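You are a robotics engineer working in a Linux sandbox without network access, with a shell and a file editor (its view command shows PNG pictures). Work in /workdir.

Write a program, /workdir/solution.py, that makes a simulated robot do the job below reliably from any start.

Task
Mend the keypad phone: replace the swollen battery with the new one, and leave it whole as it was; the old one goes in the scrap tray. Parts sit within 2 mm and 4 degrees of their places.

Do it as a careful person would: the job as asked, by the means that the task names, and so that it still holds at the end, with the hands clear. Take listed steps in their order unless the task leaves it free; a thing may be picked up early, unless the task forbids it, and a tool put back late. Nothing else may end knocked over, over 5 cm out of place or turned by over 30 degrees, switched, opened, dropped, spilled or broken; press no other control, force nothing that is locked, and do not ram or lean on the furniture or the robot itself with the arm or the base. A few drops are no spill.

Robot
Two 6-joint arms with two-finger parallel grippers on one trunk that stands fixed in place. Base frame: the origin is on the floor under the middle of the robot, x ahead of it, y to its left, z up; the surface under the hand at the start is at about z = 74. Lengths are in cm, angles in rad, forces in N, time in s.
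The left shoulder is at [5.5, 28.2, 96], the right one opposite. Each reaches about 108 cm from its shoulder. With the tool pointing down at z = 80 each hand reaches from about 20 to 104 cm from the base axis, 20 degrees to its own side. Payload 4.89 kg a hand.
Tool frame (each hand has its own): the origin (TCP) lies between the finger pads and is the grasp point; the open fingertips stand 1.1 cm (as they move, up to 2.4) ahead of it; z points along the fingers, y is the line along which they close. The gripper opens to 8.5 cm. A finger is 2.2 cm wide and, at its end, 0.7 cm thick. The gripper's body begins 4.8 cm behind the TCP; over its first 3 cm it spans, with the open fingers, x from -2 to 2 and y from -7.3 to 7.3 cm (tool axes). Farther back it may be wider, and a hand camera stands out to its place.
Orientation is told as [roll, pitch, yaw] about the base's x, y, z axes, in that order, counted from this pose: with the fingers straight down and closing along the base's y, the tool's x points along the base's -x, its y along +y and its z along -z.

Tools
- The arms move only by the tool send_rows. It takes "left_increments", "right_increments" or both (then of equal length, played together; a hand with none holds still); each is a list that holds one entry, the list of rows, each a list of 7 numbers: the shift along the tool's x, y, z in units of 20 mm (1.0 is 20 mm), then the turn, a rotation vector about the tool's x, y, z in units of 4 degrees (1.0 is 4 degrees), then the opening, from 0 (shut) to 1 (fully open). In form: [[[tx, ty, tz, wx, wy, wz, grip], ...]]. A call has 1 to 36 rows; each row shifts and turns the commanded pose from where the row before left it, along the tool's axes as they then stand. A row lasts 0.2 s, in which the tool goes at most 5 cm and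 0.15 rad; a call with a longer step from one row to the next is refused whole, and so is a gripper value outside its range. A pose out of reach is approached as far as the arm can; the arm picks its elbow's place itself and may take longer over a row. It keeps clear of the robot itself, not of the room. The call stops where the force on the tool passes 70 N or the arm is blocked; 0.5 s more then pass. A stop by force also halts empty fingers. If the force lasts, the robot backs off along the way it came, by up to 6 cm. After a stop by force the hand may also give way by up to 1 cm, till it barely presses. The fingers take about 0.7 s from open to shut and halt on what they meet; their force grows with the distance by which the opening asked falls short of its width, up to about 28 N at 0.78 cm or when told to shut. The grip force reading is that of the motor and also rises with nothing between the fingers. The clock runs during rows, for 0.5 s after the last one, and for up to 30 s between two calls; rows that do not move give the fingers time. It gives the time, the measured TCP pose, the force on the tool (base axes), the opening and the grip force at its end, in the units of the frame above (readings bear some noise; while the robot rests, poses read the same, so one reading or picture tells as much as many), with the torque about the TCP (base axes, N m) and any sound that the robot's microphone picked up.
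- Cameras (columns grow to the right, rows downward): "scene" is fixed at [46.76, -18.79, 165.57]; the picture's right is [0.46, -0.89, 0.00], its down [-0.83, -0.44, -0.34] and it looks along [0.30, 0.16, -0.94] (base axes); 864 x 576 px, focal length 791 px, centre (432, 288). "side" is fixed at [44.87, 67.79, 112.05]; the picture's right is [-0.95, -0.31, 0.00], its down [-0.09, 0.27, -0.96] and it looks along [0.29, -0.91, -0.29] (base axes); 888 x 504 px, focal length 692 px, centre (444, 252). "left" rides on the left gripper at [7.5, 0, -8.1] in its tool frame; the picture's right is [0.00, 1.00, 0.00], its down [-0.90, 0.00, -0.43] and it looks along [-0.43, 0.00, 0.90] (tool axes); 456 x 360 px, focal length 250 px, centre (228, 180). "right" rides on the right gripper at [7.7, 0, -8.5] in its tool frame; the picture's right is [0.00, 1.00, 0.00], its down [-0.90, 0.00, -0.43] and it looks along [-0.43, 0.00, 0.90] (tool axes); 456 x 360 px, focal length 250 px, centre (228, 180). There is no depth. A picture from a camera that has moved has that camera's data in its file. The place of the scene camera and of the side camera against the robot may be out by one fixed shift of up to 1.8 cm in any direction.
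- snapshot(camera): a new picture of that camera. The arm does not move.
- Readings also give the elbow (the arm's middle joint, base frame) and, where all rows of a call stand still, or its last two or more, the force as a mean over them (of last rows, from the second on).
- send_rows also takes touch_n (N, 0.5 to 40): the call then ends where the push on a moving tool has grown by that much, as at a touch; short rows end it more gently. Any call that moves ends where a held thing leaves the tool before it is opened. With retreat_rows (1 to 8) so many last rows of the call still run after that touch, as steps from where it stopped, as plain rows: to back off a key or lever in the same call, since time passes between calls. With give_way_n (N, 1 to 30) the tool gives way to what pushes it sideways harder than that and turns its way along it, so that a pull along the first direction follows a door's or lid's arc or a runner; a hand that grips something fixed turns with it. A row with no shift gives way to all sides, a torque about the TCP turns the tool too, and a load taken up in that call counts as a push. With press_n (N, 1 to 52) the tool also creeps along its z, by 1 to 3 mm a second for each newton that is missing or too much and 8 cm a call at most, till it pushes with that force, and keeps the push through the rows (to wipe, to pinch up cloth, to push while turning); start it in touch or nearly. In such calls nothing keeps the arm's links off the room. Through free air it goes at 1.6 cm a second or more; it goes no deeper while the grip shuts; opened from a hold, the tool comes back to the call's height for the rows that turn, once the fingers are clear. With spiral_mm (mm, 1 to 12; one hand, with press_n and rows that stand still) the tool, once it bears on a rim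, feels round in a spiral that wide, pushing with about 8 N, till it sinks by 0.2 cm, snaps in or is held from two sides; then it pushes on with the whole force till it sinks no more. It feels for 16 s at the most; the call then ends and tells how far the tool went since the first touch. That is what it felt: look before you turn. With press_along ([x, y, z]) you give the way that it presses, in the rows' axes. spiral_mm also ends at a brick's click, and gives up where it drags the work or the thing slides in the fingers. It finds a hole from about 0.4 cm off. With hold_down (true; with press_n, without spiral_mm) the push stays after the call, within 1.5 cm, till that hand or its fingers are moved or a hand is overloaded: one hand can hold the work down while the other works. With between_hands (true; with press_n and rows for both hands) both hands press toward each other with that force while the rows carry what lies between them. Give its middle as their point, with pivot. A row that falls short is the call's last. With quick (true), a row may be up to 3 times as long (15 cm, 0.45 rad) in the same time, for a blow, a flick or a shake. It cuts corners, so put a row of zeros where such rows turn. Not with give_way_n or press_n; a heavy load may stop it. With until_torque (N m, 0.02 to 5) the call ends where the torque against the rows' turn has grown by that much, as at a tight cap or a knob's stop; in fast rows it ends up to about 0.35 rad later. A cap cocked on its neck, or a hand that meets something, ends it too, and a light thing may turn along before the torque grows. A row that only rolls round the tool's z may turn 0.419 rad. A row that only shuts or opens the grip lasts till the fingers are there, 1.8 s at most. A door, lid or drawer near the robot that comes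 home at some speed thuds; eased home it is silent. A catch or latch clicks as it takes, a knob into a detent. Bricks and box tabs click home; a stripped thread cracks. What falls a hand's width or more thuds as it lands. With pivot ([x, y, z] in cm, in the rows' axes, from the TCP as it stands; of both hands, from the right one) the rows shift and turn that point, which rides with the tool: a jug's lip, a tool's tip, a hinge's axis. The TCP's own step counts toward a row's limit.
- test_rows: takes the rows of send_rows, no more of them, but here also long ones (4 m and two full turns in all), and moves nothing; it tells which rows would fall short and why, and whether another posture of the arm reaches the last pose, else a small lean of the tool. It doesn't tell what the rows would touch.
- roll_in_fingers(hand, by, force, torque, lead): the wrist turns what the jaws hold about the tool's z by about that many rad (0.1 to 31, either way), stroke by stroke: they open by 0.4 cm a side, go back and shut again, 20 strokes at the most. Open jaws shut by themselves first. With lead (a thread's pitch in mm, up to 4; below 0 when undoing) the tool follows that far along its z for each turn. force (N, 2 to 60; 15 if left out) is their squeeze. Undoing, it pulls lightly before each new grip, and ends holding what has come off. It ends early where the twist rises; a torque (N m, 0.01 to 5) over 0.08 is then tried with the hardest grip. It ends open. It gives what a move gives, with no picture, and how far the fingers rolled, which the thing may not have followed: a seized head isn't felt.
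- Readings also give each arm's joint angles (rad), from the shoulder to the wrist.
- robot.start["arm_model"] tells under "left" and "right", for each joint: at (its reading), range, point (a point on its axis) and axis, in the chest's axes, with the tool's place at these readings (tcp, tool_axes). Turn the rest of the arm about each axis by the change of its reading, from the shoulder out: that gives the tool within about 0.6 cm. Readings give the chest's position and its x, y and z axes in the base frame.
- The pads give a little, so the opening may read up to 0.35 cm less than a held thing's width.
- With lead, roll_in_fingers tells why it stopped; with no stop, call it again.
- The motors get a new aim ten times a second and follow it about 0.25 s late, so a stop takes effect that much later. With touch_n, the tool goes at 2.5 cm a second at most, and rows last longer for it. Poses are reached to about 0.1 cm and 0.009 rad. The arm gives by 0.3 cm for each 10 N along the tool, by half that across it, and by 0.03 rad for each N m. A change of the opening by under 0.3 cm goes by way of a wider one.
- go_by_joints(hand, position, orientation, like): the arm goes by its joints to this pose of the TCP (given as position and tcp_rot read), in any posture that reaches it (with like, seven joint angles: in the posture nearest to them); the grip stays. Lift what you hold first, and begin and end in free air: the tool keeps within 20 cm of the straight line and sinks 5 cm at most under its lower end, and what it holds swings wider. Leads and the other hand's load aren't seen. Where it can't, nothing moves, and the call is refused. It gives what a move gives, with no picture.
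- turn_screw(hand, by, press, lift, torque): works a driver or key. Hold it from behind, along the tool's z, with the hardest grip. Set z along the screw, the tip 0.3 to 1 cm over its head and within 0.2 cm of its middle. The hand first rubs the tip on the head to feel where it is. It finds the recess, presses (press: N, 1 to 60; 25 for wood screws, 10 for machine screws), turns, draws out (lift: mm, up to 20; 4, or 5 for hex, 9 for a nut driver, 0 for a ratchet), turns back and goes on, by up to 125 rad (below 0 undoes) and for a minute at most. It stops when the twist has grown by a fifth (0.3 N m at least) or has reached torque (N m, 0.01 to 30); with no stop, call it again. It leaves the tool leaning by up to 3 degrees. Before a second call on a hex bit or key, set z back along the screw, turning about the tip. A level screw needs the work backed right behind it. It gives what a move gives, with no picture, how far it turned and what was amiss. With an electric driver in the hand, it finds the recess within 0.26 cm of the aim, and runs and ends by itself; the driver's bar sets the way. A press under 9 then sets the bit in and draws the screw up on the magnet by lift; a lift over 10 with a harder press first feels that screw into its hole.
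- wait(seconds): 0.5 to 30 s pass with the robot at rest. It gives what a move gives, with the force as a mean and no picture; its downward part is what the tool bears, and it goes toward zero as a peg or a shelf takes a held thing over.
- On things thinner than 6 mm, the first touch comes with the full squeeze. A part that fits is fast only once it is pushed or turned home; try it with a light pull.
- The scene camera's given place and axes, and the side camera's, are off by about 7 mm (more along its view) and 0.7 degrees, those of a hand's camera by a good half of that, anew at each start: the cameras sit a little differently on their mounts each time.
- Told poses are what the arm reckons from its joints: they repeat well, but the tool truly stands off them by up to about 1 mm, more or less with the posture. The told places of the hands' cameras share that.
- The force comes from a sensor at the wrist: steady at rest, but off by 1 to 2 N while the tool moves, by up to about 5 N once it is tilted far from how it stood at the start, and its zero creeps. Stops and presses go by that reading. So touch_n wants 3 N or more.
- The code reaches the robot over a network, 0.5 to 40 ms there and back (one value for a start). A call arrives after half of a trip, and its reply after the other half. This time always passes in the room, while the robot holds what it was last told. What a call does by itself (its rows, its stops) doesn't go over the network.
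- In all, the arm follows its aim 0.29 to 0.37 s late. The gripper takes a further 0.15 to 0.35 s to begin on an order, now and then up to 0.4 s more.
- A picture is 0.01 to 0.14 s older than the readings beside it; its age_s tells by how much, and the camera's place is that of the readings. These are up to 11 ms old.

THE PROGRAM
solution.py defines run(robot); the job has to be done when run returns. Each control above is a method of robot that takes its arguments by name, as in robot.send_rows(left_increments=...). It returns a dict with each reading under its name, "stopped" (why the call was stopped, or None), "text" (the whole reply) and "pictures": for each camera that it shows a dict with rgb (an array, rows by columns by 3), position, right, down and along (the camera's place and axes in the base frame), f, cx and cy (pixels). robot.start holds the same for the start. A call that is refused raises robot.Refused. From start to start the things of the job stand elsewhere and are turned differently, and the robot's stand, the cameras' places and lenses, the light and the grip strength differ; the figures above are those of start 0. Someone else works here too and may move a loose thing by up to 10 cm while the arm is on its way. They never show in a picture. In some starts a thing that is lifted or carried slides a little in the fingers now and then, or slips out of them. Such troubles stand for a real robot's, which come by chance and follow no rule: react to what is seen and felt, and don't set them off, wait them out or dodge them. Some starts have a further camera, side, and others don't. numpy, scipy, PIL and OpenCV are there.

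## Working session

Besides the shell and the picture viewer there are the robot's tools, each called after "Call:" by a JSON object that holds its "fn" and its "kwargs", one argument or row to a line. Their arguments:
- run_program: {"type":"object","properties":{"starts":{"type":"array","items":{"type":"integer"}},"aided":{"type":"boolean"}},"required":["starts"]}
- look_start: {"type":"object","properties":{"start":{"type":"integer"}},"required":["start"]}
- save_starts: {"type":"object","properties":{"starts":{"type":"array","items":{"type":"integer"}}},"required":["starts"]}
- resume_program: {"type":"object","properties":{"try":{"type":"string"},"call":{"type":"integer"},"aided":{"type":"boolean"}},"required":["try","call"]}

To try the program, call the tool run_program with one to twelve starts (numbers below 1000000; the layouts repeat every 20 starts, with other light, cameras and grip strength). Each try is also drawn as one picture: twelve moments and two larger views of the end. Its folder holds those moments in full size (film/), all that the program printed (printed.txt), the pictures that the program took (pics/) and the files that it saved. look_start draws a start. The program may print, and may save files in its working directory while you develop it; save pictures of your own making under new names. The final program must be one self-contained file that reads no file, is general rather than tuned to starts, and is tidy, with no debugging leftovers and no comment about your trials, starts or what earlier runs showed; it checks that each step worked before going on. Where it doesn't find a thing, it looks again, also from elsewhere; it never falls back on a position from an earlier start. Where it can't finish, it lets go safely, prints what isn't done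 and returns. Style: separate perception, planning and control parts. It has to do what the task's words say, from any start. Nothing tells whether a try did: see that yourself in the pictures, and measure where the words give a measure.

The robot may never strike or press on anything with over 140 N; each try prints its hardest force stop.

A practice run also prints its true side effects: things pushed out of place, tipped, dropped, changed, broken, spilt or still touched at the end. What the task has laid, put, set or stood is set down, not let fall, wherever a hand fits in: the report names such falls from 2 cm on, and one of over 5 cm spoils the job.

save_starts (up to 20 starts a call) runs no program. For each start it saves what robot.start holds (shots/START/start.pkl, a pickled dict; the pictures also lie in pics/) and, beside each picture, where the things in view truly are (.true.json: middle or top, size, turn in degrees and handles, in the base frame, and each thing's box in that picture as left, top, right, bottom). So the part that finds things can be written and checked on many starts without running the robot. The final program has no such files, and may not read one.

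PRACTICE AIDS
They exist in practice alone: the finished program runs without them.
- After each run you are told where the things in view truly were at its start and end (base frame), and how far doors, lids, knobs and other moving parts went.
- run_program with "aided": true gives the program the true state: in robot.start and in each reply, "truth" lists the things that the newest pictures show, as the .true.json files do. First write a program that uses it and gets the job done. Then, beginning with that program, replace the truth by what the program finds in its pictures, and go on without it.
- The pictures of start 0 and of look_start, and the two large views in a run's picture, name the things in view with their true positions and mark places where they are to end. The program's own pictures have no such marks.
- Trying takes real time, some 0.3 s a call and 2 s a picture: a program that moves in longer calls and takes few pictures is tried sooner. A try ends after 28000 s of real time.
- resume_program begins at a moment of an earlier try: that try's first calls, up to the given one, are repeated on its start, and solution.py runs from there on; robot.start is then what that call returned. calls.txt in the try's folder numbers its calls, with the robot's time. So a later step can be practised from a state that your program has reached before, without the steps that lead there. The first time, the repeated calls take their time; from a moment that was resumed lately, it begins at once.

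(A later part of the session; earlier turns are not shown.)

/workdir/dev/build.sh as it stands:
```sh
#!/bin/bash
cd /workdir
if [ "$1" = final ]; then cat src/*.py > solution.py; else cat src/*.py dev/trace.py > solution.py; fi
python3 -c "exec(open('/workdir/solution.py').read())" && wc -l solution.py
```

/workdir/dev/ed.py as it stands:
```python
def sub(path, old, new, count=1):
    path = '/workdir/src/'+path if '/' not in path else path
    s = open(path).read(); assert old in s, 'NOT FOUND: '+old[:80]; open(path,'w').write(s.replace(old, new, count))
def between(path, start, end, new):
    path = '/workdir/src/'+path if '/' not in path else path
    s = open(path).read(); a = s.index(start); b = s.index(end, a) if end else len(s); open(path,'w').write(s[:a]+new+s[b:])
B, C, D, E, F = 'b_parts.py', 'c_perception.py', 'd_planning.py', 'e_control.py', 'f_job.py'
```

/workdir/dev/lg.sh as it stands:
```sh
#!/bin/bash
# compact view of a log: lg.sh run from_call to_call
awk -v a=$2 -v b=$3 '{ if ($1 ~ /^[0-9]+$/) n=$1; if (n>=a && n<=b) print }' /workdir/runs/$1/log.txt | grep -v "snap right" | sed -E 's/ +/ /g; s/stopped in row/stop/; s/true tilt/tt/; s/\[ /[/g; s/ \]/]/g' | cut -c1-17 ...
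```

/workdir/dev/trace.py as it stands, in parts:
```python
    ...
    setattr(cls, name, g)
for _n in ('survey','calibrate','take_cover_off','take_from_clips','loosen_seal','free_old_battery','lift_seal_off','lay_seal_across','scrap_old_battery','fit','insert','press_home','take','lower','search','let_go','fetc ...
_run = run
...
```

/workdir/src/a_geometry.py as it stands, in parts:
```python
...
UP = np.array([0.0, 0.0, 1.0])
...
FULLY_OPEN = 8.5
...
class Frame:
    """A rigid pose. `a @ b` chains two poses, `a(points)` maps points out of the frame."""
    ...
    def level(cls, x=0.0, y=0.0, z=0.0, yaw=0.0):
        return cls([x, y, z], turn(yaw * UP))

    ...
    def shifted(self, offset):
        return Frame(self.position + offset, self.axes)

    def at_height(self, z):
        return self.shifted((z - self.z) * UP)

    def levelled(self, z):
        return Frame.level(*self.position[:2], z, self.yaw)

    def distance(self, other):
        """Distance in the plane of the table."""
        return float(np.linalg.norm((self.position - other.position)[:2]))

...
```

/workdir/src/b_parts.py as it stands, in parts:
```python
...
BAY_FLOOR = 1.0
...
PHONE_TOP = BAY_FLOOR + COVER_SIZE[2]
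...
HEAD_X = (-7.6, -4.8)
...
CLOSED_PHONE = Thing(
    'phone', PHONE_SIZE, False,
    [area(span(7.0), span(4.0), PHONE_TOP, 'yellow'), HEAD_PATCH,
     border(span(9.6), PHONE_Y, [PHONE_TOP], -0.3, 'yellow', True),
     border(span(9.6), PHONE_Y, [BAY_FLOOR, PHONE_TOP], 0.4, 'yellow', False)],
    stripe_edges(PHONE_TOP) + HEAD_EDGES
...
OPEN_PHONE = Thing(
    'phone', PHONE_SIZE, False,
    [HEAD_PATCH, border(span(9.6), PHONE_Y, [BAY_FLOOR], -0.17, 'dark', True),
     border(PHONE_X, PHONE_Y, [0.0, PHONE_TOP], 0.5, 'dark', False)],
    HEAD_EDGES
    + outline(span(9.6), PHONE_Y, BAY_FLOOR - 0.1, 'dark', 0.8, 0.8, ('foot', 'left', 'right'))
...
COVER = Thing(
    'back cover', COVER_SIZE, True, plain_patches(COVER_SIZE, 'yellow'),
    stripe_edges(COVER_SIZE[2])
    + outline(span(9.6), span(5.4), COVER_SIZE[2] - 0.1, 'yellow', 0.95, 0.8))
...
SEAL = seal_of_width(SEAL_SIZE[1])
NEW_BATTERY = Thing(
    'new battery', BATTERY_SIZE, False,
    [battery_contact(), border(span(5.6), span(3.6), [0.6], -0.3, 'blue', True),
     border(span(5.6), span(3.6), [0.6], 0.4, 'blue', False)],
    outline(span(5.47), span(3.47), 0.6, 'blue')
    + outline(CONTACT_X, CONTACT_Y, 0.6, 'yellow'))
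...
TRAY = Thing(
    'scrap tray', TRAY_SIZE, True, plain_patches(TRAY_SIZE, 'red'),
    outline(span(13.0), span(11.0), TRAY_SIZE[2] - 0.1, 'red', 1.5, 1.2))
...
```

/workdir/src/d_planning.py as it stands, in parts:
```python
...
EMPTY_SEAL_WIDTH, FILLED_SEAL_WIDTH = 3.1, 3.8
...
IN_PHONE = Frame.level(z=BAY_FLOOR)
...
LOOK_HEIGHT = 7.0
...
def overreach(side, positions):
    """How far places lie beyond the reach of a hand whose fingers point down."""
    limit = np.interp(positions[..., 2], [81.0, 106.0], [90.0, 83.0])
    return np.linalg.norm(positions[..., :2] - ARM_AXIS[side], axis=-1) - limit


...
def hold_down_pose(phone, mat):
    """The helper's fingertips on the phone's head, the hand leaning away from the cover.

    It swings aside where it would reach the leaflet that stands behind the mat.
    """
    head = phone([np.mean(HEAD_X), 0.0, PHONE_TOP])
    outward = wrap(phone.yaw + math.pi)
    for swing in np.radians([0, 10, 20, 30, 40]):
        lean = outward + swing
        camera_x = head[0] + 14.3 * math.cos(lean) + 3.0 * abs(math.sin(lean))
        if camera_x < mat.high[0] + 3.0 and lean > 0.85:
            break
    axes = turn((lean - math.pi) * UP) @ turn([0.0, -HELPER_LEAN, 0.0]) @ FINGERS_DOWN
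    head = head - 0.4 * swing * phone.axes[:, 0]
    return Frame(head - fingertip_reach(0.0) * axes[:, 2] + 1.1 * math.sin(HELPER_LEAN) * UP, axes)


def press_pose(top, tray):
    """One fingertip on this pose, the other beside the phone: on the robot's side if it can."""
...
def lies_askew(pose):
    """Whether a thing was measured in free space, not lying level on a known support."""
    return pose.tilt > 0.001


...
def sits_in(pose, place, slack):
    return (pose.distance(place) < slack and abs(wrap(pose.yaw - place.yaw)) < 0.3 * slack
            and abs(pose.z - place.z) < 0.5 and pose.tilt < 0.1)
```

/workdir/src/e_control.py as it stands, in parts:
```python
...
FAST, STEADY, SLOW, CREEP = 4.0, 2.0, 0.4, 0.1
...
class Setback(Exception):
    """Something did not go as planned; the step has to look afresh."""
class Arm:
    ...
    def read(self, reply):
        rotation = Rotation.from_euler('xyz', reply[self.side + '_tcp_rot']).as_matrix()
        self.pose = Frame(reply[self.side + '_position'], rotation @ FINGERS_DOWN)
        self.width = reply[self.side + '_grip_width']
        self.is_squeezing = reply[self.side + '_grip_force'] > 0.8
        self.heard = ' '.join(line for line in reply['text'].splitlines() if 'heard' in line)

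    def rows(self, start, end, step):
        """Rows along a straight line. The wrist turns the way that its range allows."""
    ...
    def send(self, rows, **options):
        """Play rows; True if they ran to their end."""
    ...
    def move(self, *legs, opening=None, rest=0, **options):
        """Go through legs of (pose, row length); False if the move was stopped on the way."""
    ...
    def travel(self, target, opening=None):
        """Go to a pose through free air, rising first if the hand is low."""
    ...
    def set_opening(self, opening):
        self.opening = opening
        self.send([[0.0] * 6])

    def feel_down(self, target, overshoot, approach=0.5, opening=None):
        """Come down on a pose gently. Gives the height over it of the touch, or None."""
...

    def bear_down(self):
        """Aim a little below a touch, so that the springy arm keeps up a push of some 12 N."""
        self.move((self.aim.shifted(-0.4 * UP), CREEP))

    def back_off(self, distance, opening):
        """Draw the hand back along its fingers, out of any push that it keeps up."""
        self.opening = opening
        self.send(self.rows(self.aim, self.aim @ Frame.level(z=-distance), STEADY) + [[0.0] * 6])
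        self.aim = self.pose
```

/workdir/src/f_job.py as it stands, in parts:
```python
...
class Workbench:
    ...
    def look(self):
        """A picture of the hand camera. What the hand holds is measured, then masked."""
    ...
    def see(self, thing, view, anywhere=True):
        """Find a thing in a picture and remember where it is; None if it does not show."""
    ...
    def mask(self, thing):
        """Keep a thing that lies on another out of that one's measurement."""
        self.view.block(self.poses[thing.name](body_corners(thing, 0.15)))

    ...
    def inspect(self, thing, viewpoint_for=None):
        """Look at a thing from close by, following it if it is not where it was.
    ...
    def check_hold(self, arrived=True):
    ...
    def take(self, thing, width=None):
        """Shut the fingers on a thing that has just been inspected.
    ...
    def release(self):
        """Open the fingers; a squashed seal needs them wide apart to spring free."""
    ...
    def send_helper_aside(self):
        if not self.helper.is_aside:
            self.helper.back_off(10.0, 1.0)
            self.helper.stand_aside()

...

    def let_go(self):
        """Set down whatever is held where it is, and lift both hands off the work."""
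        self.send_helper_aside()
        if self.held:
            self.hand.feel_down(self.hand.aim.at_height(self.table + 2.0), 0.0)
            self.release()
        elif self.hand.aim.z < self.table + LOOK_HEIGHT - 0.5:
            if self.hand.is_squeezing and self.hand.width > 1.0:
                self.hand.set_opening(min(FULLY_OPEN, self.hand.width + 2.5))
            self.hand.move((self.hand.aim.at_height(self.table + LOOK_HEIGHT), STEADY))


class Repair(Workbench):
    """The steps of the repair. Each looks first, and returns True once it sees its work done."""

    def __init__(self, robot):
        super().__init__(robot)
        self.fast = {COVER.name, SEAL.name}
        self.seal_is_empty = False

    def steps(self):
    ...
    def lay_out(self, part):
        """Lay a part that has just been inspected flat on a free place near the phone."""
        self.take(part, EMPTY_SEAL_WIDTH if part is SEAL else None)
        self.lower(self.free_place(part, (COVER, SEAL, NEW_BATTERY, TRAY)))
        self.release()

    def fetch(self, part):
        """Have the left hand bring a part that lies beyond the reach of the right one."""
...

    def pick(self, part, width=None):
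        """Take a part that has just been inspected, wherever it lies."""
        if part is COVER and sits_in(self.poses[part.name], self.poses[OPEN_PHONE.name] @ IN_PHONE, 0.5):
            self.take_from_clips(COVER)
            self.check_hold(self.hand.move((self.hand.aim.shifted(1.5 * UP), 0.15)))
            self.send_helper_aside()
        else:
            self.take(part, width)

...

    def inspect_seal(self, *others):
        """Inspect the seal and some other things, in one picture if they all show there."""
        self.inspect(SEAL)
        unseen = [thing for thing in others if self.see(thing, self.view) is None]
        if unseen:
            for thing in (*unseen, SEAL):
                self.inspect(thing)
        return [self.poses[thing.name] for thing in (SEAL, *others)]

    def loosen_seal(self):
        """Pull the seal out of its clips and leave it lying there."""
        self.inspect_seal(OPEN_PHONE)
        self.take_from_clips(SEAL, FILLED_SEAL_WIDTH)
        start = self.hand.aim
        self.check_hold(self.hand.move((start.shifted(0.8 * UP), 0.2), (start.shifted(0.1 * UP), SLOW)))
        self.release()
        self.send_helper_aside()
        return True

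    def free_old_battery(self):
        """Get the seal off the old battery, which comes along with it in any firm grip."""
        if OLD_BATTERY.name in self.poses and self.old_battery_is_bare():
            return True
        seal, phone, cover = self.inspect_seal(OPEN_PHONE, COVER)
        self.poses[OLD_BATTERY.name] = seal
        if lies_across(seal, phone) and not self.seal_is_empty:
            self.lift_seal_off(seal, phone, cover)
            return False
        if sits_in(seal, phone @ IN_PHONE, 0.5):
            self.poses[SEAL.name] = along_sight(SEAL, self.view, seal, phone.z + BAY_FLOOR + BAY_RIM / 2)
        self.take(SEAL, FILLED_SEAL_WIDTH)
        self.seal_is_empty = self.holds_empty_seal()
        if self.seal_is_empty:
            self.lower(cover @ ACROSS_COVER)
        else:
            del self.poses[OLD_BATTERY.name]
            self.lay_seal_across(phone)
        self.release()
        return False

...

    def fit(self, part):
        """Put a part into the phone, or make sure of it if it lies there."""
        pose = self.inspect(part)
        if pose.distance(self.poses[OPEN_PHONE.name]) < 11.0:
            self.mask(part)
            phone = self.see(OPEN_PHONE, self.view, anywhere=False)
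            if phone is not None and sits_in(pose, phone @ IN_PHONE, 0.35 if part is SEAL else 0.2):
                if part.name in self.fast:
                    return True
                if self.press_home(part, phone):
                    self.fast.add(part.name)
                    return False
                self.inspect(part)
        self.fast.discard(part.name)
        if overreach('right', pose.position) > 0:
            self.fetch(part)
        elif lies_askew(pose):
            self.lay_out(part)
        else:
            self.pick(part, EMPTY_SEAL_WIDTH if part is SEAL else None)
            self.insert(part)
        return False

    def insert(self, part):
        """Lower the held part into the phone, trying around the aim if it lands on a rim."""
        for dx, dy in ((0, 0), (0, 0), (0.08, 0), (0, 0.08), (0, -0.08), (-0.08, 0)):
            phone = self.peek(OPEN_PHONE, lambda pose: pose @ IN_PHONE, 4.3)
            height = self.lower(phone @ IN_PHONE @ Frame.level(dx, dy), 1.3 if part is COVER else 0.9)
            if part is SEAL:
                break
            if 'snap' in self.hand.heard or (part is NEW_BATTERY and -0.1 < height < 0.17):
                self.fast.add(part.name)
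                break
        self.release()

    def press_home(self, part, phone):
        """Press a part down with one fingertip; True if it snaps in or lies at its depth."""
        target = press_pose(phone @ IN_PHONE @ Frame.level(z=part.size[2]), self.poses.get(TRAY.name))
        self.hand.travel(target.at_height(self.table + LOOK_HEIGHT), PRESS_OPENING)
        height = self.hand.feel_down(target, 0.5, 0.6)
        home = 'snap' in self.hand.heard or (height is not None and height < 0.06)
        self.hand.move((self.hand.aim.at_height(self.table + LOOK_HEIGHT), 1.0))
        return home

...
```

```bash
cd /workdir && cat > /tmp/e6.py <<'EOF'
exec(open('/workdir/dev/ed.py').read())
between(E, "    def bear_down(self):", "    def back_off(", '''    def bear_down(self):
        """Aim below a touch, so that the springy arm keeps up a push of some 22 N."""
        start, self.aim = self.aim, self.aim.shifted(-0.9 * UP)
        self.send(self.rows(start, self.aim, 2 * CREEP))

''')
sub(D, "head = phone([np.mean(HEAD_X), 0.0, PHONE_TOP])", "head = phone([np.mean(HEAD_X) + 0.25, 0.0, PHONE_TOP])")
between(F, "    def let_go(self):", "class Repair(", '''    def let_go(self):
        """Set down whatever is held where it is, and lift both hands off the work."""
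        if self.held:
            self.hand.feel_down(self.hand.aim.at_height(self.table + 2.0), 0.0)
            self.release()
        elif self.hand.aim.z < self.table + LOOK_HEIGHT - 0.5:
            if self.hand.is_squeezing and self.hand.width > 1.0:
                self.hand.set_opening(min(FULLY_OPEN, self.hand.width + 2.5))
            self.hand.move((self.hand.aim.at_height(self.table + LOOK_HEIGHT), STEADY))
        self.send_helper_aside()


''')
between(F, "    def pick(self, part", "    def inspect_seal(self", '''    def pick(self, part):
        """Take a part that has just been inspected, wherever it lies."""
        if part is COVER and sits_in(self.poses[part.name], self.poses[OPEN_PHONE.name] @ IN_PHONE, 0.5):
            self.pull_out(COVER, [(1.5, 0.15)])
            self.send_helper_aside()
        else:
            self.take(part, EMPTY_SEAL_WIDTH if part is SEAL else None)

    def pull_out(self, part, pull):
        """Hold the phone down by its head, and pull a part out of its clips.

        The pull is a list of heights to go through, each with its row length.
        """
        model = CLOSED_PHONE if part is COVER else OPEN_PHONE
        phone = self.poses[model.name]
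        hold = hold_down_pose(phone, self.mat)
        self.helper.travel(hold @ Frame.level(z=-10.0), 0.3)
        self.helper.move((hold.shifted(0.7 * UP), STEADY))
        now = self.see(model, self.look(), anywhere=False)
        if now is None or now.distance(phone) > 0.3:
            raise Setback('the phone has been moved')
        if self.helper.feel_down(hold, 0.7, 0.7) is None:
            raise Setback("the left hand missed the phone's head")
        self.helper.bear_down()
        self.poses[part.name] = now.levelled(self.table) @ IN_PHONE
        self.take(part, FILLED_SEAL_WIDTH if part is SEAL else None)
        arrived = self.hand.move(*[(self.hand.aim.shifted(rise * UP), step) for rise, step in pull])
        if 'pop' in self.hand.heard:
            self.fast.discard(part.name)
        self.check_hold(arrived)
        if part.name in self.fast:
            raise Setback(f'the {part.name} did not come out of its clips')

''')
between(F, "    def loosen_seal(self):", "    def free_old_battery(self):", '''    def loosen_seal(self):
        """Pull the seal out of its clips and leave it lying there."""
        if SEAL.name in self.fast:
            self.inspect_seal(OPEN_PHONE)
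            self.pull_out(SEAL, [(0.8, 0.2), (0.1, SLOW)])
            self.release()
            self.send_helper_aside()
        return True

''')
between(F, "    def fit(self, part):", "    def insert(self, part):", '''    def fit(self, part):
        """Put a part into the phone, or make sure of it if it lies there."""
        pose = self.inspect(part)
        if self.lies_in_place(part):
            if part.name in self.fast:
                return True
            if self.press_home(part):
                self.fast.add(part.name)
                return False
            pose = self.inspect(part)
        self.fast.discard(part.name)
        if overreach('right', pose.position) > 0:
            self.fetch(part)
        elif lies_askew(pose):
            self.lay_out(part)
        else:
            self.pick(part)
            self.insert(part)
        return False

    def lies_in_place(self, part):
        """Whether a part that has just been inspected lies where it belongs in the phone."""
        pose, is_fast = self.poses[part.name], part.name in self.fast
        if abs(pose.z - self.table - BAY_FLOOR) > 0.5 or pose.distance(self.poses[OPEN_PHONE.name]) > 11.0:
            return False
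        model = CLOSED_PHONE if part is COVER else OPEN_PHONE
        if part is not COVER:
            self.mask(part)
        phone = self.see(model, self.view) or (self.inspect(model) if is_fast else None)
        slack = 0.2 if part is NEW_BATTERY else 0.8 if is_fast else 0.35
        return phone is not None and sits_in(pose, phone @ IN_PHONE, slack)

''')
sub(F, "    def press_home(self, part, phone):", "    def press_home(self, part):")
sub(F, "        target = press_pose(phone @ IN_PHONE @ Frame.level(z=part.size[2]), self.poses.get(TRAY.name))\n",
"""        top = self.poses[OPEN_PHONE.name] @ IN_PHONE @ Frame.level(z=part.size[2])
        target = press_pose(top, self.poses.get(TRAY.name))
""")
sub('/workdir/dev/trace.py', "'take_from_clips'", "'pull_out'")
EOF
python3 /tmp/e6.py && dev/build.sh
```

```text
1509 solution.py
```

Call:
{"fn": "run_program", "kwargs": {
  "starts": [16,17,18,0,1,12],
  "aided": true
}}

```text
start 16: the program ran to its end; ended at 343 s after 183 calls; force stops 0; side effects: none; picture: runs/058_start16/film.png
truly, at the start (base frame, cm): keypad phone middle [66.4, 3.3, 75.0], turned -104.0 degrees; new battery middle [78.6, 12.5, 75.6], turned -58.0 degrees; yellow back cover middle [66.0, 2.0, 75.5], turned -104.0 degrees; scrap top [77.5, -22.0, 74.4], turned -90.0 degrees; tool housing middle [80.5, 25.0, 79.0], turned -90.0 degrees; winding rod middle [80.6, 31.9, 79.2], turned -90.0 degrees; knurled chuck nut middle [74.0, 28.5, 75.3], turned -90.0 degrees; chuck body middle [67.5, 32.0, 75.4], turned -90.0 degrees; nose piece middle [61.2, 25.0, 75.6], turned -90.0 degrees; grey parts board middle [71.0, 28.5, 75.4], turned -90.0 degrees; ball bearing middle [61.2, 32.0, 75.5], turned -90.0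 degrees; battery board middle [78.6, 12.5, 74.6], turned -58.0 degrees; leaflet middle [98.4, 43.5, 87.3], turned -90.0 degrees; gearbox middle [80.5, 55.0, 76.6], turned -90.0 degrees; scrap tray middle [77.5, -22.0, 75.2], turned -90.0 degrees; grey parts board middle [71.0, 58.5, 74.6], turned -90.0 degrees
truly, at the end (base frame, cm): keypad phone middle [66.5, 3.6, 75.0], turned -102.0 degrees; new battery middle [78.6, 12.5, 75.6], turned -58.0 degrees; battery seal middle [66.2, 2.2, 75.6], turned -102.0 degrees; yellow back cover middle [77.3, -1.8, 74.5], turned -104.0 degrees; scrap top [77.5, -22.0, 74.4], turned -90.0 degrees; battery board middle [78.6, 12.5, 74.6], turned -58.0 degrees; nose piece middle [61.2, 25.0, 75.6], turned -90.0 degrees; tool housing middle [80.5, 25.0, 79.0], turned -90.0 degrees; knurled chuck nut middle [74.0, 28.5, 75.3], turned -90.0 degrees; scrap tray middle [77.5, -22.0, 75.2], turned -90.0 degrees; grey parts board middle [71.0, 28.5, 75.4], turned -90.0 degrees; chuck body middle [67.5, 32.0, 75.4], turned -90.0 degrees; ball bearing middle [61.2, 32.0, 75.5], turned -90.0 degrees; winding rod middle [80.6, 31.9, 79.2], turned -90.0 degrees; leaflet middle [102.0, -7.2, 87.3], turned -103.0 degrees; grey parts board middle [71.0, 58.5, 74.6], turned -90.0 degrees
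Trying again: the seal did not come out of its clips.
Trying again: the seal did not come out of its clips.
Trying again: the seal did not come out of its clips.
Trying again: the seal did not come out of its clips.
Trying again: the seal did not come out of its clips.
Trying again: the seal did not come out of its clips.
Trying again: the seal did not come out of its clips.
Trying again: the seal did not come out of its clips.
Trying again: the seal did not come out of its clips.
Trying again: the seal did not come out of its clips.
Stopped at loosening the seal: it failed too often.
Not done: loosening the seal; taking the seal off the old battery; putting the old battery in the scrap tray; fitting the new battery; fitting the seal; fitting the back cover.

start 17: the program ran to its end; ended at 321 s after 183 calls; force stops 0; side effects: none; picture: runs/058_start17/film.png
truly, at the start (base frame, cm): keypad phone middle [47.5, 14.7, 75.0], turned -91.0 degrees; new battery middle [61.1, 14.9, 75.6], turned -119.0 degrees; yellow back cover middle [47.4, 13.3, 75.5], turned -91.0 degrees; scrap top [62.5, -17.0, 74.4], turned -90.0 degrees; winding rod middle [65.6, 36.9, 79.2], turned -90.0 degrees; chuck body middle [52.5, 37.0, 75.4], turned -90.0 degrees; tool housing middle [65.5, 30.0, 79.0], turned -90.0 degrees; ball bearing middle [46.2, 37.0, 75.5], turned -90.0 degrees; knurled chuck nut middle [59.0, 33.5, 75.3], turned -90.0 degrees; scrap tray middle [62.5, -17.0, 75.2], turned -90.0 degrees; grey parts board middle [56.0, 33.5, 75.4], turned -90.0 degrees; nose piece middle [46.2, 30.0, 75.6], turned -90.0 degrees; leaflet middle [85.8, -6.5, 87.3], turned -76.0 degrees; gearbox middle [65.5, 60.0, 76.6], turned -90.0 degrees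; leaflet middle [83.4, 48.5, 87.3], turned -90.0 degrees; grey parts board middle [56.0, 63.5, 74.6], turned -90.0 degrees
truly, at the end (base frame, cm): keypad phone middle [47.2, 14.7, 75.0], turned -92.0 degrees; new battery middle [61.1, 14.9, 75.6], turned -119.0 degrees; battery seal middle [47.2, 13.2, 75.6], turned -92.0 degrees; yellow back cover middle [47.8, -0.9, 74.5], turned -90.0 degrees; scrap top [62.5, -17.0, 74.4], turned -90.0 degrees; battery board middle [61.1, 14.9, 74.6], turned -119.0 degrees; nose piece middle [46.2, 30.0, 75.6], turned -90.0 degrees; tool housing middle [65.5, 30.0, 79.0], turned -90.0 degrees; grey parts board middle [56.0, 33.5, 75.4], turned -90.0 degrees; knurled chuck nut middle [59.0, 33.5, 75.3], turned -90.0 degrees; ball bearing middle [46.2, 37.0, 75.5], turned -90.0 degrees; chuck body middle [52.5, 37.0, 75.4], turned -90.0 degrees; grey parts board middle [56.0, 63.5, 74.6], turned -90.0 degrees; winding rod middle [65.6, 36.9, 79.2], turned -90.0 degrees; gearbox middle [65.5, 60.0, 76.6], turned -90.0 degrees; scrap tray middle [62.5, -17.0, 75.2], turned -90.0 degrees
Trying again: the seal did not come out of its clips.
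Trying again: the seal did not come out of its clips.
Trying again: the seal did not come out of its clips.
Trying again: the seal did not come out of its clips.
Trying again: the seal did not come out of its clips.
Trying again: the seal did not come out of its clips.
Trying again: the seal did not come out of its clips.
Trying again: the seal did not come out of its clips.
Trying again: the seal did not come out of its clips.
Trying again: the seal did not come out of its clips.
Stopped at loosening the seal: it failed too often.
Not done: loosening the seal; taking the seal off the old battery; putting the old battery in the scrap tray; fitting the new battery; fitting the seal; fitting the back cover.

start 18: the program ran to its end; ended at 344 s after 184 calls; force stops 0; side effects: none; picture: runs/058_start18/film.png
truly, at the start (base frame, cm): keypad phone middle [67.7, 1.6, 75.0], turned -109.0 degrees; new battery middle [64.9, 16.6, 75.6], turned -92.0 degrees; yellow back cover middle [67.2, 0.2, 75.5], turned -109.0 degrees; scrap top [72.5, -17.0, 74.4], turned -90.0 degrees; tool housing middle [75.5, 30.0, 79.0], turned -90.0 degrees; winding rod middle [75.6, 36.9, 79.2], turned -90.0 degrees; knurled chuck nut middle [69.0, 33.5, 75.3], turned -90.0 degrees; collet middle [62.5, 30.0, 75.1], turned -90.0 degrees; chuck body middle [62.5, 37.0, 75.4], turned -90.0 degrees; grey parts board middle [66.0, 33.5, 75.4], turned -90.0 degrees; nose piece middle [56.2, 30.0, 75.6], turned -90.0 degrees; ball bearing middle [56.2, 37.0, 75.5], turned -90.0 degrees; scrap tray middle [72.5, -17.0, 75.2], turned -90.0 degrees; battery board middle [64.9, 16.6, 74.6], turned -92.0 degrees; leaflet middle [93.4, 48.5, 87.3], turned -90.0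 degrees; gearbox middle [75.5, 60.0, 76.6], turned -90.0 degrees
truly, at the end (base frame, cm): keypad phone middle [67.7, 1.5, 75.0], turned -109.0 degrees; new battery middle [64.9, 16.6, 75.6], turned -92.0 degrees; battery seal middle [67.2, 0.2, 75.6], turned -109.0 degrees; yellow back cover middle [56.8, 3.2, 74.5], turned -109.0 degrees; scrap top [72.5, -17.0, 74.4], turned -90.0 degrees; battery board middle [64.9, 16.6, 74.6], turned -92.0 degrees; scrap tray middle [72.5, -17.0, 75.2], turned -90.0 degrees; leaflet middle [96.0, -7.4, 87.3], turned -82.0 degrees; ball bearing middle [56.2, 37.0, 75.5], turned -90.0 degrees; tool housing middle [75.5, 30.0, 79.0], turned -90.0 degrees; chuck body middle [62.5, 37.0, 75.4], turned -90.0 degrees; collet middle [62.5, 30.0, 75.1], turned -90.0 degrees; nose piece middle [56.2, 30.0, 75.6], turned -90.0 degrees; grey parts board middle [66.0, 63.5, 74.6], turned -90.0 degrees; knurled chuck nut middle [69.0, 33.5, 75.3], turned -90.0 degrees; grey parts board middle [66.0, 33.5, 75.4], turned -90.0 degrees
Trying again: the seal did not come out of its clips.
Trying again: the seal did not come out of its clips.
Trying again: the seal did not come out of its clips.
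Trying again: the seal did not come out of its clips.
Trying again: the hand was stopped while it carried the seal.
Trying again: the seal did not come out of its clips.
Trying again: the seal did not come out of its clips.
Trying again: the seal did not come out of its clips.
Trying again: the seal did not come out of its clips.
Trying again: the seal did not come out of its clips.
Stopped at loosening the seal: it failed too often.
Not done: loosening the seal; taking the seal off the old battery; putting the old battery in the scrap tray; fitting the new battery; fitting the seal; fitting the back cover.

start 0: the program ran to its end; ended at 338 s after 183 calls; force stops 0; side effects: none; picture: runs/058_start0/film.png
truly, at the start (base frame, cm): keypad phone middle [70.4, -7.8, 75.0], turned -107.0 degrees; new battery middle [75.0, 8.5, 75.6], turned -95.0 degrees; yellow back cover middle [70.0, -9.2, 75.5], turned -107.0 degrees; scrap top [77.5, -27.0, 74.4], turned -90.0 degrees; winding rod middle [80.6, 26.9, 79.2], turned -90.0 degrees; chuck body middle [67.5, 27.0, 75.4], turned -90.0 degrees; ball bearing middle [61.2, 27.0, 75.5], turned -90.0 degrees; tool housing middle [80.5, 20.0, 79.0], turned -90.0 degrees; collet middle [67.5, 20.0, 75.1], turned -90.0 degrees; knurled chuck nut middle [74.0, 23.5, 75.3], turned -90.0 degrees; nose piece middle [61.2, 20.0, 75.6], turned -90.0 degrees; grey parts board middle [71.0, 23.5, 75.4], turned -90.0 degrees; battery board middle [75.0, 8.5, 74.6], turned -95.0 degrees; scrap tray middle [77.5, -27.0, 75.2], turned -90.0 degrees; gearbox middle [80.5, 50.0, 76.6], turned -90.0 degrees; leaflet middle [98.4, 38.5, 87.3], turned -90.0 degrees
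truly, at the end (base frame, cm): keypad phone middle [70.0, -7.7, 75.0], turned -110.0 degrees; new battery middle [75.0, 8.5, 75.6], turned -95.0 degrees; battery seal middle [69.6, -9.0, 75.6], turned -110.0 degrees; yellow back cover middle [61.1, -2.3, 74.5], turned -108.0 degrees; battery board middle [75.0, 8.5, 74.6], turned -95.0 degrees; scrap tray middle [77.5, -27.0, 75.2], turned -90.0 degrees; leaflet middle [100.4, -19.2, 87.3], turned -104.0 degrees; tool housing middle [80.5, 20.0, 79.0], turned -90.0 degrees; collet middle [67.5, 20.0, 75.1], turned -90.0 degrees; nose piece middle [61.2, 20.0, 75.6], turned -90.0 degrees; knurled chuck nut middle [74.0, 23.5, 75.3], turned -90.0 degrees; grey parts board middle [71.0, 53.5, 74.6], turned -90.0 degrees; grey parts board middle [71.0, 23.5, 75.4], turned -90.0 degrees; ball bearing middle [61.2, 27.0, 75.5], turned -90.0 degrees; winding rod middle [80.6, 26.9, 79.2], turned -90.0 degrees; chuck body middle [67.5, 27.0, 75.4], turned -90.0 degrees
Trying again: the seal did not come out of its clips.
Trying again: the seal did not come out of its clips.
Trying again: the seal did not come out of its clips.
Trying again: the seal did not come out of its clips.
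Trying again: the seal did not come out of its clips.
Trying again: the seal did not come out of its clips.
Trying again: the seal did not come out of its clips.
Trying again: the seal did not come out of its clips.
Trying again: the seal did not come out of its clips.
Trying again: the seal did not come out of its clips.
Stopped at loosening the seal: it failed too often.
Not done: loosening the seal; taking the seal off the old battery; putting the old battery in the scrap tray; fitting the new battery; fitting the seal; fitting the back cover.

start 1: the program ran to its end; ended at 342 s after 183 calls; force stops 0; side effects: none; picture: runs/058_start1/film.png
truly, at the start (base frame, cm): keypad phone middle [64.8, -8.1, 75.0], turned -67.0 degrees; new battery middle [63.9, 8.8, 75.6], turned -108.0 degrees; yellow back cover middle [65.4, -9.4, 75.5], turned -67.0 degrees; scrap top [72.5, -22.0, 74.4], turned -90.0 degrees; nose piece middle [56.2, 25.0, 75.6], turned -90.0 degrees; tool housing middle [75.5, 25.0, 79.0], turned -90.0 degrees; ball bearing middle [56.2, 32.0, 75.5], turned -90.0 degrees; battery board middle [63.9, 8.8, 74.6], turned -108.0 degrees; knurled chuck nut middle [69.0, 28.5, 75.3], turned -90.0 degrees; chuck body middle [62.5, 32.0, 75.4], turned -90.0 degrees; grey parts board middle [66.0, 28.5, 75.4], turned -90.0 degrees; winding rod middle [75.6, 31.9, 79.2], turned -90.0 degrees; scrap tray middle [72.5, -22.0, 75.2], turned -90.0 degrees; leaflet middle [93.4, 43.5, 87.3], turned -90.0 degrees
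truly, at the end (base frame, cm): keypad phone middle [64.6, -8.0, 75.0], turned -68.0 degrees; new battery middle [63.9, 8.8, 75.6], turned -108.0 degrees; battery seal middle [65.1, -9.3, 75.6], turned -68.0 degrees; yellow back cover middle [57.0, -15.3, 74.5], turned -68.0 degrees; scrap top [72.5, -22.0, 74.4], turned -90.0 degrees; scrap tray middle [72.5, -22.0, 75.2], turned -90.0 degrees; battery board middle [63.9, 8.8, 74.6], turned -108.0 degrees; leaflet middle [95.5, -8.0, 87.3], turned -80.0 degrees; ball bearing middle [56.2, 32.0, 75.5], turned -90.0 degrees; grey parts board middle [66.0, 58.5, 74.6], turned -90.0 degrees; chuck body middle [62.5, 32.0, 75.4], turned -90.0 degrees; tool housing middle [75.5, 25.0, 79.0], turned -90.0 degrees; nose piece middle [56.2, 25.0, 75.6], turned -90.0 degrees; gearbox middle [75.5, 55.0, 76.6], turned -90.0 degrees; grey parts board middle [66.0, 28.5, 75.4], turned -90.0 degrees; knurled chuck nut middle [69.0, 28.5, 75.3], turned -90.0 degrees
Trying again: the seal did not come out of its clips.
Trying again: the seal did not come out of its clips.
Trying again: the seal did not come out of its clips.
Trying again: the seal did not come out of its clips.
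Trying again: the seal did not come out of its clips.
Trying again: the seal did not come out of its clips.
Trying again: the seal did not come out of its clips.
Trying again: the seal did not come out of its clips.
Trying again: the seal did not come out of its clips.
Trying again: the seal did not come out of its clips.
Stopped at loosening the seal: it failed too often.
Not done: loosening the seal; taking the seal off the old battery; putting the old battery in the scrap tray; fitting the new battery; fitting the seal; fitting the back cover.

start 12: the program ran to its end; ended at 340 s after 183 calls; force stops 0; side effects: none; picture: runs/058_start12/film.png
truly, at the start (base frame, cm): keypad phone middle [72.6, -8.6, 75.0], turned -101.0 degrees; new battery middle [60.9, 11.1, 75.6], turned -118.0 degrees; yellow back cover middle [72.3, -10.0, 75.5], turned -101.0 degrees; scrap top [60.7, -8.2, 74.4], turned -179.0 degrees; battery board middle [60.9, 11.1, 74.6], turned -118.0 degrees; nose piece middle [51.2, 25.0, 75.6], turned -90.0 degrees; collet middle [57.5, 25.0, 75.1], turned -90.0 degrees; tool housing middle [70.5, 25.0, 79.0], turned -90.0 degrees; scrap tray middle [60.7, -8.2, 75.2], turned -179.0 degrees; knurled chuck nut middle [64.0, 28.5, 75.3], turned -90.0 degrees; grey parts board middle [61.0, 28.5, 75.4], turned -90.0 degrees; ball bearing middle [51.2, 32.0, 75.5], turned -90.0 degrees; chuck body middle [57.5, 32.0, 75.4], turned -90.0 degrees; winding rod middle [70.6, 31.9, 79.2], turned -90.0 degrees; leaflet middle [92.0, -3.9, 87.3], turned -96.0 degrees
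truly, at the end (base frame, cm): keypad phone middle [72.5, -8.5, 75.0], turned -102.0 degrees; new battery middle [60.9, 11.1, 75.6], turned -118.0 degrees; battery seal middle [72.2, -9.9, 75.6], turned -102.0 degrees; yellow back cover middle [50.4, -21.3, 74.5], turned -76.0 degrees; scrap top [60.7, -8.2, 74.4], turned -179.0 degrees; scrap tray middle [60.7, -8.2, 75.2], turned -179.0 degrees; leaflet middle [92.0, -3.9, 87.3], turned -96.0 degrees; battery board middle [60.9, 11.1, 74.6], turned -118.0 degrees; grey parts board middle [61.0, 58.5, 74.6], turned -90.0 degrees; ball bearing middle [51.2, 32.0, 75.5], turned -90.0 degrees; chuck body middle [57.5, 32.0, 75.4], turned -90.0 degrees; gearbox middle [70.5, 55.0, 76.6], turned -90.0 degrees; tool housing middle [70.5, 25.0, 79.0], turned -90.0 degrees; nose piece middle [51.2, 25.0, 75.6], turned -90.0 degrees; grey parts board middle [61.0, 28.5, 75.4], turned -90.0 degrees; winding rod middle [70.6, 31.9, 79.2], turned -90.0 degrees
Trying again: the seal did not come out of its clips.
Trying again: the seal did not come out of its clips.
Trying again: the seal did not come out of its clips.
Trying again: the seal did not come out of its clips.
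Trying again: the seal did not come out of its clips.
Trying again: the seal did not come out of its clips.
Trying again: the seal did not come out of its clips.
Trying again: the seal did not come out of its clips.
Trying again: the seal did not come out of its clips.
Trying again: the seal did not come out of its clips.
Stopped at loosening the seal: it failed too often.
Not done: loosening the seal; taking the seal off the old battery; putting the old battery in the scrap tray; fitting the new battery; fitting the seal; fitting the back cover.
```

```bash
cd /workdir; grep -n -i "pop" runs/058_start16/log.txt | cut -c1-300; dev/lg.sh 058_start16 30 52 | cut -c1-260
```

```text
37:   24 [45.0] r n=10  p=[66.    1.95 78.83] F=[-0.4  0.2 -0.4] w=5.39 gf=25.7 heard: pop
64:   41 [77.4] r n=1  p=[66.02  2.34 77.52] F=[-0.6  0.6  0.3] w=3.81 gf=16.9 heard: pop
 30 [58.7] r n=3 p=[77.31 -1.76 81.] F=[-0.3 0.4 -0.4] w=7.04 gf=0.1 
take_cover_off
 31 [60.5] r n=2 p=[77.18 -1.75 80.97] F=[0.1 0.3 0.3] w=8.53 gf=0.0 
 find back cover: [77.31 -1.7 74.] yaw -103.8 tilt 0.0 ERR [-0.1 -0.01 -0.] +0.2 tt 0 q=[1.0]
loosen_seal
 33 [62.2] r n=4 p=[66.07 2.03 80.98] F=[0.7 0.2 0.7] w=8.53 gf=0.1 
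 find seal: [66.01 2.33 75.] yaw -103.0 tilt 0.0 ERR [-0.03 0. -0.] +0.0 tt 0 q=[0.99]
 find phone: [66.02 2.4 74.] yaw -103.0 tilt 0.0 ERR [-0.07 0.02 -0.] -0.0 tt 0 q=[1.0]
pull_out seal
 35 [66.0] l n=15 p=[68.72 13.97 87.5] F=[0.1 -1.8 0.] w=0.19 gf=0.1 
 36 [67.7] l n=5 p=[67.61 9.28 79.48] F=[0.2 -1.8 0.] w=0.19 gf=0.1 
 find phone: [66.02 2.39 74.] yaw -103.1 tilt 0.0 ERR [-0.06 0.02 -0.] -0.1 tt 0 q=[0.96]
 38 [70.7] l n=15 touch_n p=[67.64 9.43 78.64] F=[-0.2 -1.4 0.2] w=0.19 gf=0.1 stop 11 TOUCH
 39 [72.4] l n=5 p=[67.66 9.43 78.62] F=[-6. -1.2 20.9] w=0.0 gf=2.5 
take seal
 40 [75.1] r n=10 touch_n p=[66. 2.34 77.42] F=[-0.1 0.1 0.9] w=5.52 gf=0.0 
 41 [77.4] r n=1 p=[66.02 2.34 77.52] F=[-0.6 0.6 0.3] w=3.81 gf=16.9 heard: pop
 42 [80.2] r n=6 p=[66.04 2.37 77.55] F=[-0.7 0.7 1.3] w=3.81 gf=16.2 
## Trying again: the seal did not come out of its clips.
let_go
 43 [81.1] r n=8 touch_n p=[66.04 2.36 77.55] F=[-0.5 0.2 0.2] w=3.84 gf=16.8 stop 2 TOUCH
 44 [83.3] r n=1 p=[66.04 2.36 77.54] F=[-0.3 0.3 0.3] w=5.52 gf=0.1 
 45 [84.4] r n=2 p=[66.07 2.34 81.02] F=[-0.5 0.5 0.2] w=5.52 gf=0.1 
 46 [86.3] l n=6 p=[68.86 14.14 87.32] F=[0.2 -2.2 0.] w=1.05 gf=0.1 
 47 [90.0] l n=15 p=[45.02 52. 101.92] F=[0. -0.3 0.1] w=1.05 gf=0.0 
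loosen_seal
 48 [91.1] r n=2 p=[66.12 2.43 81.01] F=[-0.1 0. 0.1] w=8.53 gf=0.1 
 find seal: [66.04 2.47 75.] yaw -102.9 tilt 0.0 ERR [-0.17 0.01 -0.1] +0.1 tt 0 q=[0.88, 0.88, 0.88, 0.88, 0.88]
 find phone: [66.04 2.38 74.] yaw -103.1 tilt 0.0 ERR [-0.06 0.04 -0.] -0.1 tt 0 q=[1.0]
pull_out seal
 50 [95.1] l n=15 p=[68.68 14.01 87.52] F=[-0.1 -1.6 0.3] w=0.28 gf=0.0 
 51 [96.8] l n=5 p=[67.62 9.31 79.5] F=[-0.1 -1.8 0.] w=0.28 gf=0.0 
 find phone: [66.04 2.38 74.] yaw -103.1 tilt 0.0 ERR [-0.06 0.05 -0.] -0.1 tt 0 q=[0.95]
```

```bash
cd /workdir; wc -l src/*.py; cat src/e_control.py
```

```text
  106 src/a_geometry.py
  143 src/b_parts.py
  349 src/c_perception.py
  183 src/d_planning.py
  114 src/e_control.py
  542 src/f_job.py
 1437 total
# ======================================================================================
# Control
# ======================================================================================

# Lengths of a row, which lasts 0.2 s.
FAST, STEADY, SLOW, CREEP = 4.0, 2.0, 0.4, 0.1
TURN_PER_ROW = 0.14
TOUCH = 3.5


class Setback(Exception):
    """Something did not go as planned; the step has to look afresh."""


class Arm:
    """One arm, moved to absolute poses by rows of increments."""

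    def __init__(self, robot, side):
        self.robot, self.side = robot, side
        self.read(robot.start)
        self.aim = self.pose
        self.opening = FULLY_OPEN
        self.mount_error = np.zeros(6)

    def read(self, reply):
        rotation = Rotation.from_euler('xyz', reply[self.side + '_tcp_rot']).as_matrix()
        self.pose = Frame(reply[self.side + '_position'], rotation @ FINGERS_DOWN)
        self.width = reply[self.side + '_grip_width']
        self.is_squeezing = reply[self.side + '_grip_force'] > 0.8
        self.heard = ' '.join(line for line in reply['text'].splitlines() if 'heard' in line)

    def rows(self, start, end, step):
        """Rows along a straight line. The wrist turns the way that its range allows."""
        headings = [wrap(heading_of(pose) - MIDDLE_HEADING[self.side]) for pose in (start, end)]
        if abs(headings[1] - headings[0]) > 2.5:
            half_turn = turn((headings[1] - headings[0]) / 2 * UP)
            middle = Frame((start.position + end.position) / 2, half_turn @ start.axes)
            return self.rows(start, middle, step) + self.rows(middle, end, step)
        shift, rotation = end.position - start.position, turn_vector(start.axes.T @ end.axes)
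        count = max(1, math.ceil(np.linalg.norm(shift) / step - 0.01),
                    math.ceil(np.linalg.norm(rotation) / TURN_PER_ROW))
        return [[*(shift @ start.axes @ turn(rotation * k / count) / count / 2.0),
                 *(rotation / count / math.radians(4.0))] for k in range(count)]

    def send(self, rows, **options):
        """Play rows; True if they ran to their end."""
        rows = [[*map(float, row), min(1.0, self.opening / FULLY_OPEN)] for row in rows]
        for first in range(0, len(rows), 36):
            increments = {self.side + '_increments': [rows[first:first + 36]]}
            reply = self.robot.send_rows(**increments, **options)
            self.read(reply)
            if reply['stopped']:
                self.aim = self.pose
                return False
        return True

    def move(self, *legs, opening=None, rest=0, **options):
        """Go through legs of (pose, row length); False if the move was stopped on the way."""
        if opening is not None:
            self.opening = opening
        rows = []
        for target, step in legs:
            rows += self.rows(self.aim, target, step)
            self.aim = target
        if not self.send(rows + [[0.0] * 6] * rest, **options):
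            return False
        miss = self.aim.inverse() @ self.pose
        if np.linalg.norm(miss.position) > 1.0 or np.linalg.norm(turn_vector(miss.axes)) > 0.1:
            self.aim = self.pose
            raise Setback(f'the {self.side} arm fell short of a pose')
        self.aim = self.aim @ Frame(0.4 * miss.position, turn(0.4 * turn_vector(miss.axes)))
        return True

    def travel(self, target, opening=None):
        """Go to a pose through free air, rising first if the hand is low."""
        legs = [(target, FAST)]
        safe = min(target.z, TABLE_HEIGHT + LOOK_HEIGHT - 0.5)
        if self.aim.z < safe - 0.3:
            legs.insert(0, (self.aim.at_height(safe), STEADY))
        if not self.move(*legs, opening=opening, rest=1):
            raise Setback(f'the {self.side} arm was stopped on its way')

    def stand_aside(self):
        self.travel(hand_pose(WAITING_PLACE[self.side], 0.0))

    @property
    def is_aside(self):
        return np.linalg.norm(self.aim.position - WAITING_PLACE[self.side]) < 1.0

    def set_opening(self, opening):
        self.opening = opening
        self.send([[0.0] * 6])

    def feel_down(self, target, overshoot, approach=0.5, opening=None):
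        """Come down on a pose gently. Gives the height over it of the touch, or None."""
        legs = [(target.shifted(-overshoot * UP), CREEP)]
        if self.aim.z > target.z + approach + 0.1:
            legs.insert(0, (target.shifted(approach * UP), SLOW))
        if self.move(*legs, opening=opening, touch_n=TOUCH):
            return None
        return self.pose.z - target.z

    def bear_down(self):
        """Aim below a touch, so that the springy arm keeps up a push of some 22 N."""
        start, self.aim = self.aim, self.aim.shifted(-0.9 * UP)
        self.send(self.rows(start, self.aim, 2 * CREEP))

    def back_off(self, distance, opening):
        """Draw the hand back along its fingers, out of any push that it keeps up."""
        self.opening = opening
        self.send(self.rows(self.aim, self.aim @ Frame.level(z=-distance), STEADY) + [[0.0] * 6])
        self.aim = self.pose
```

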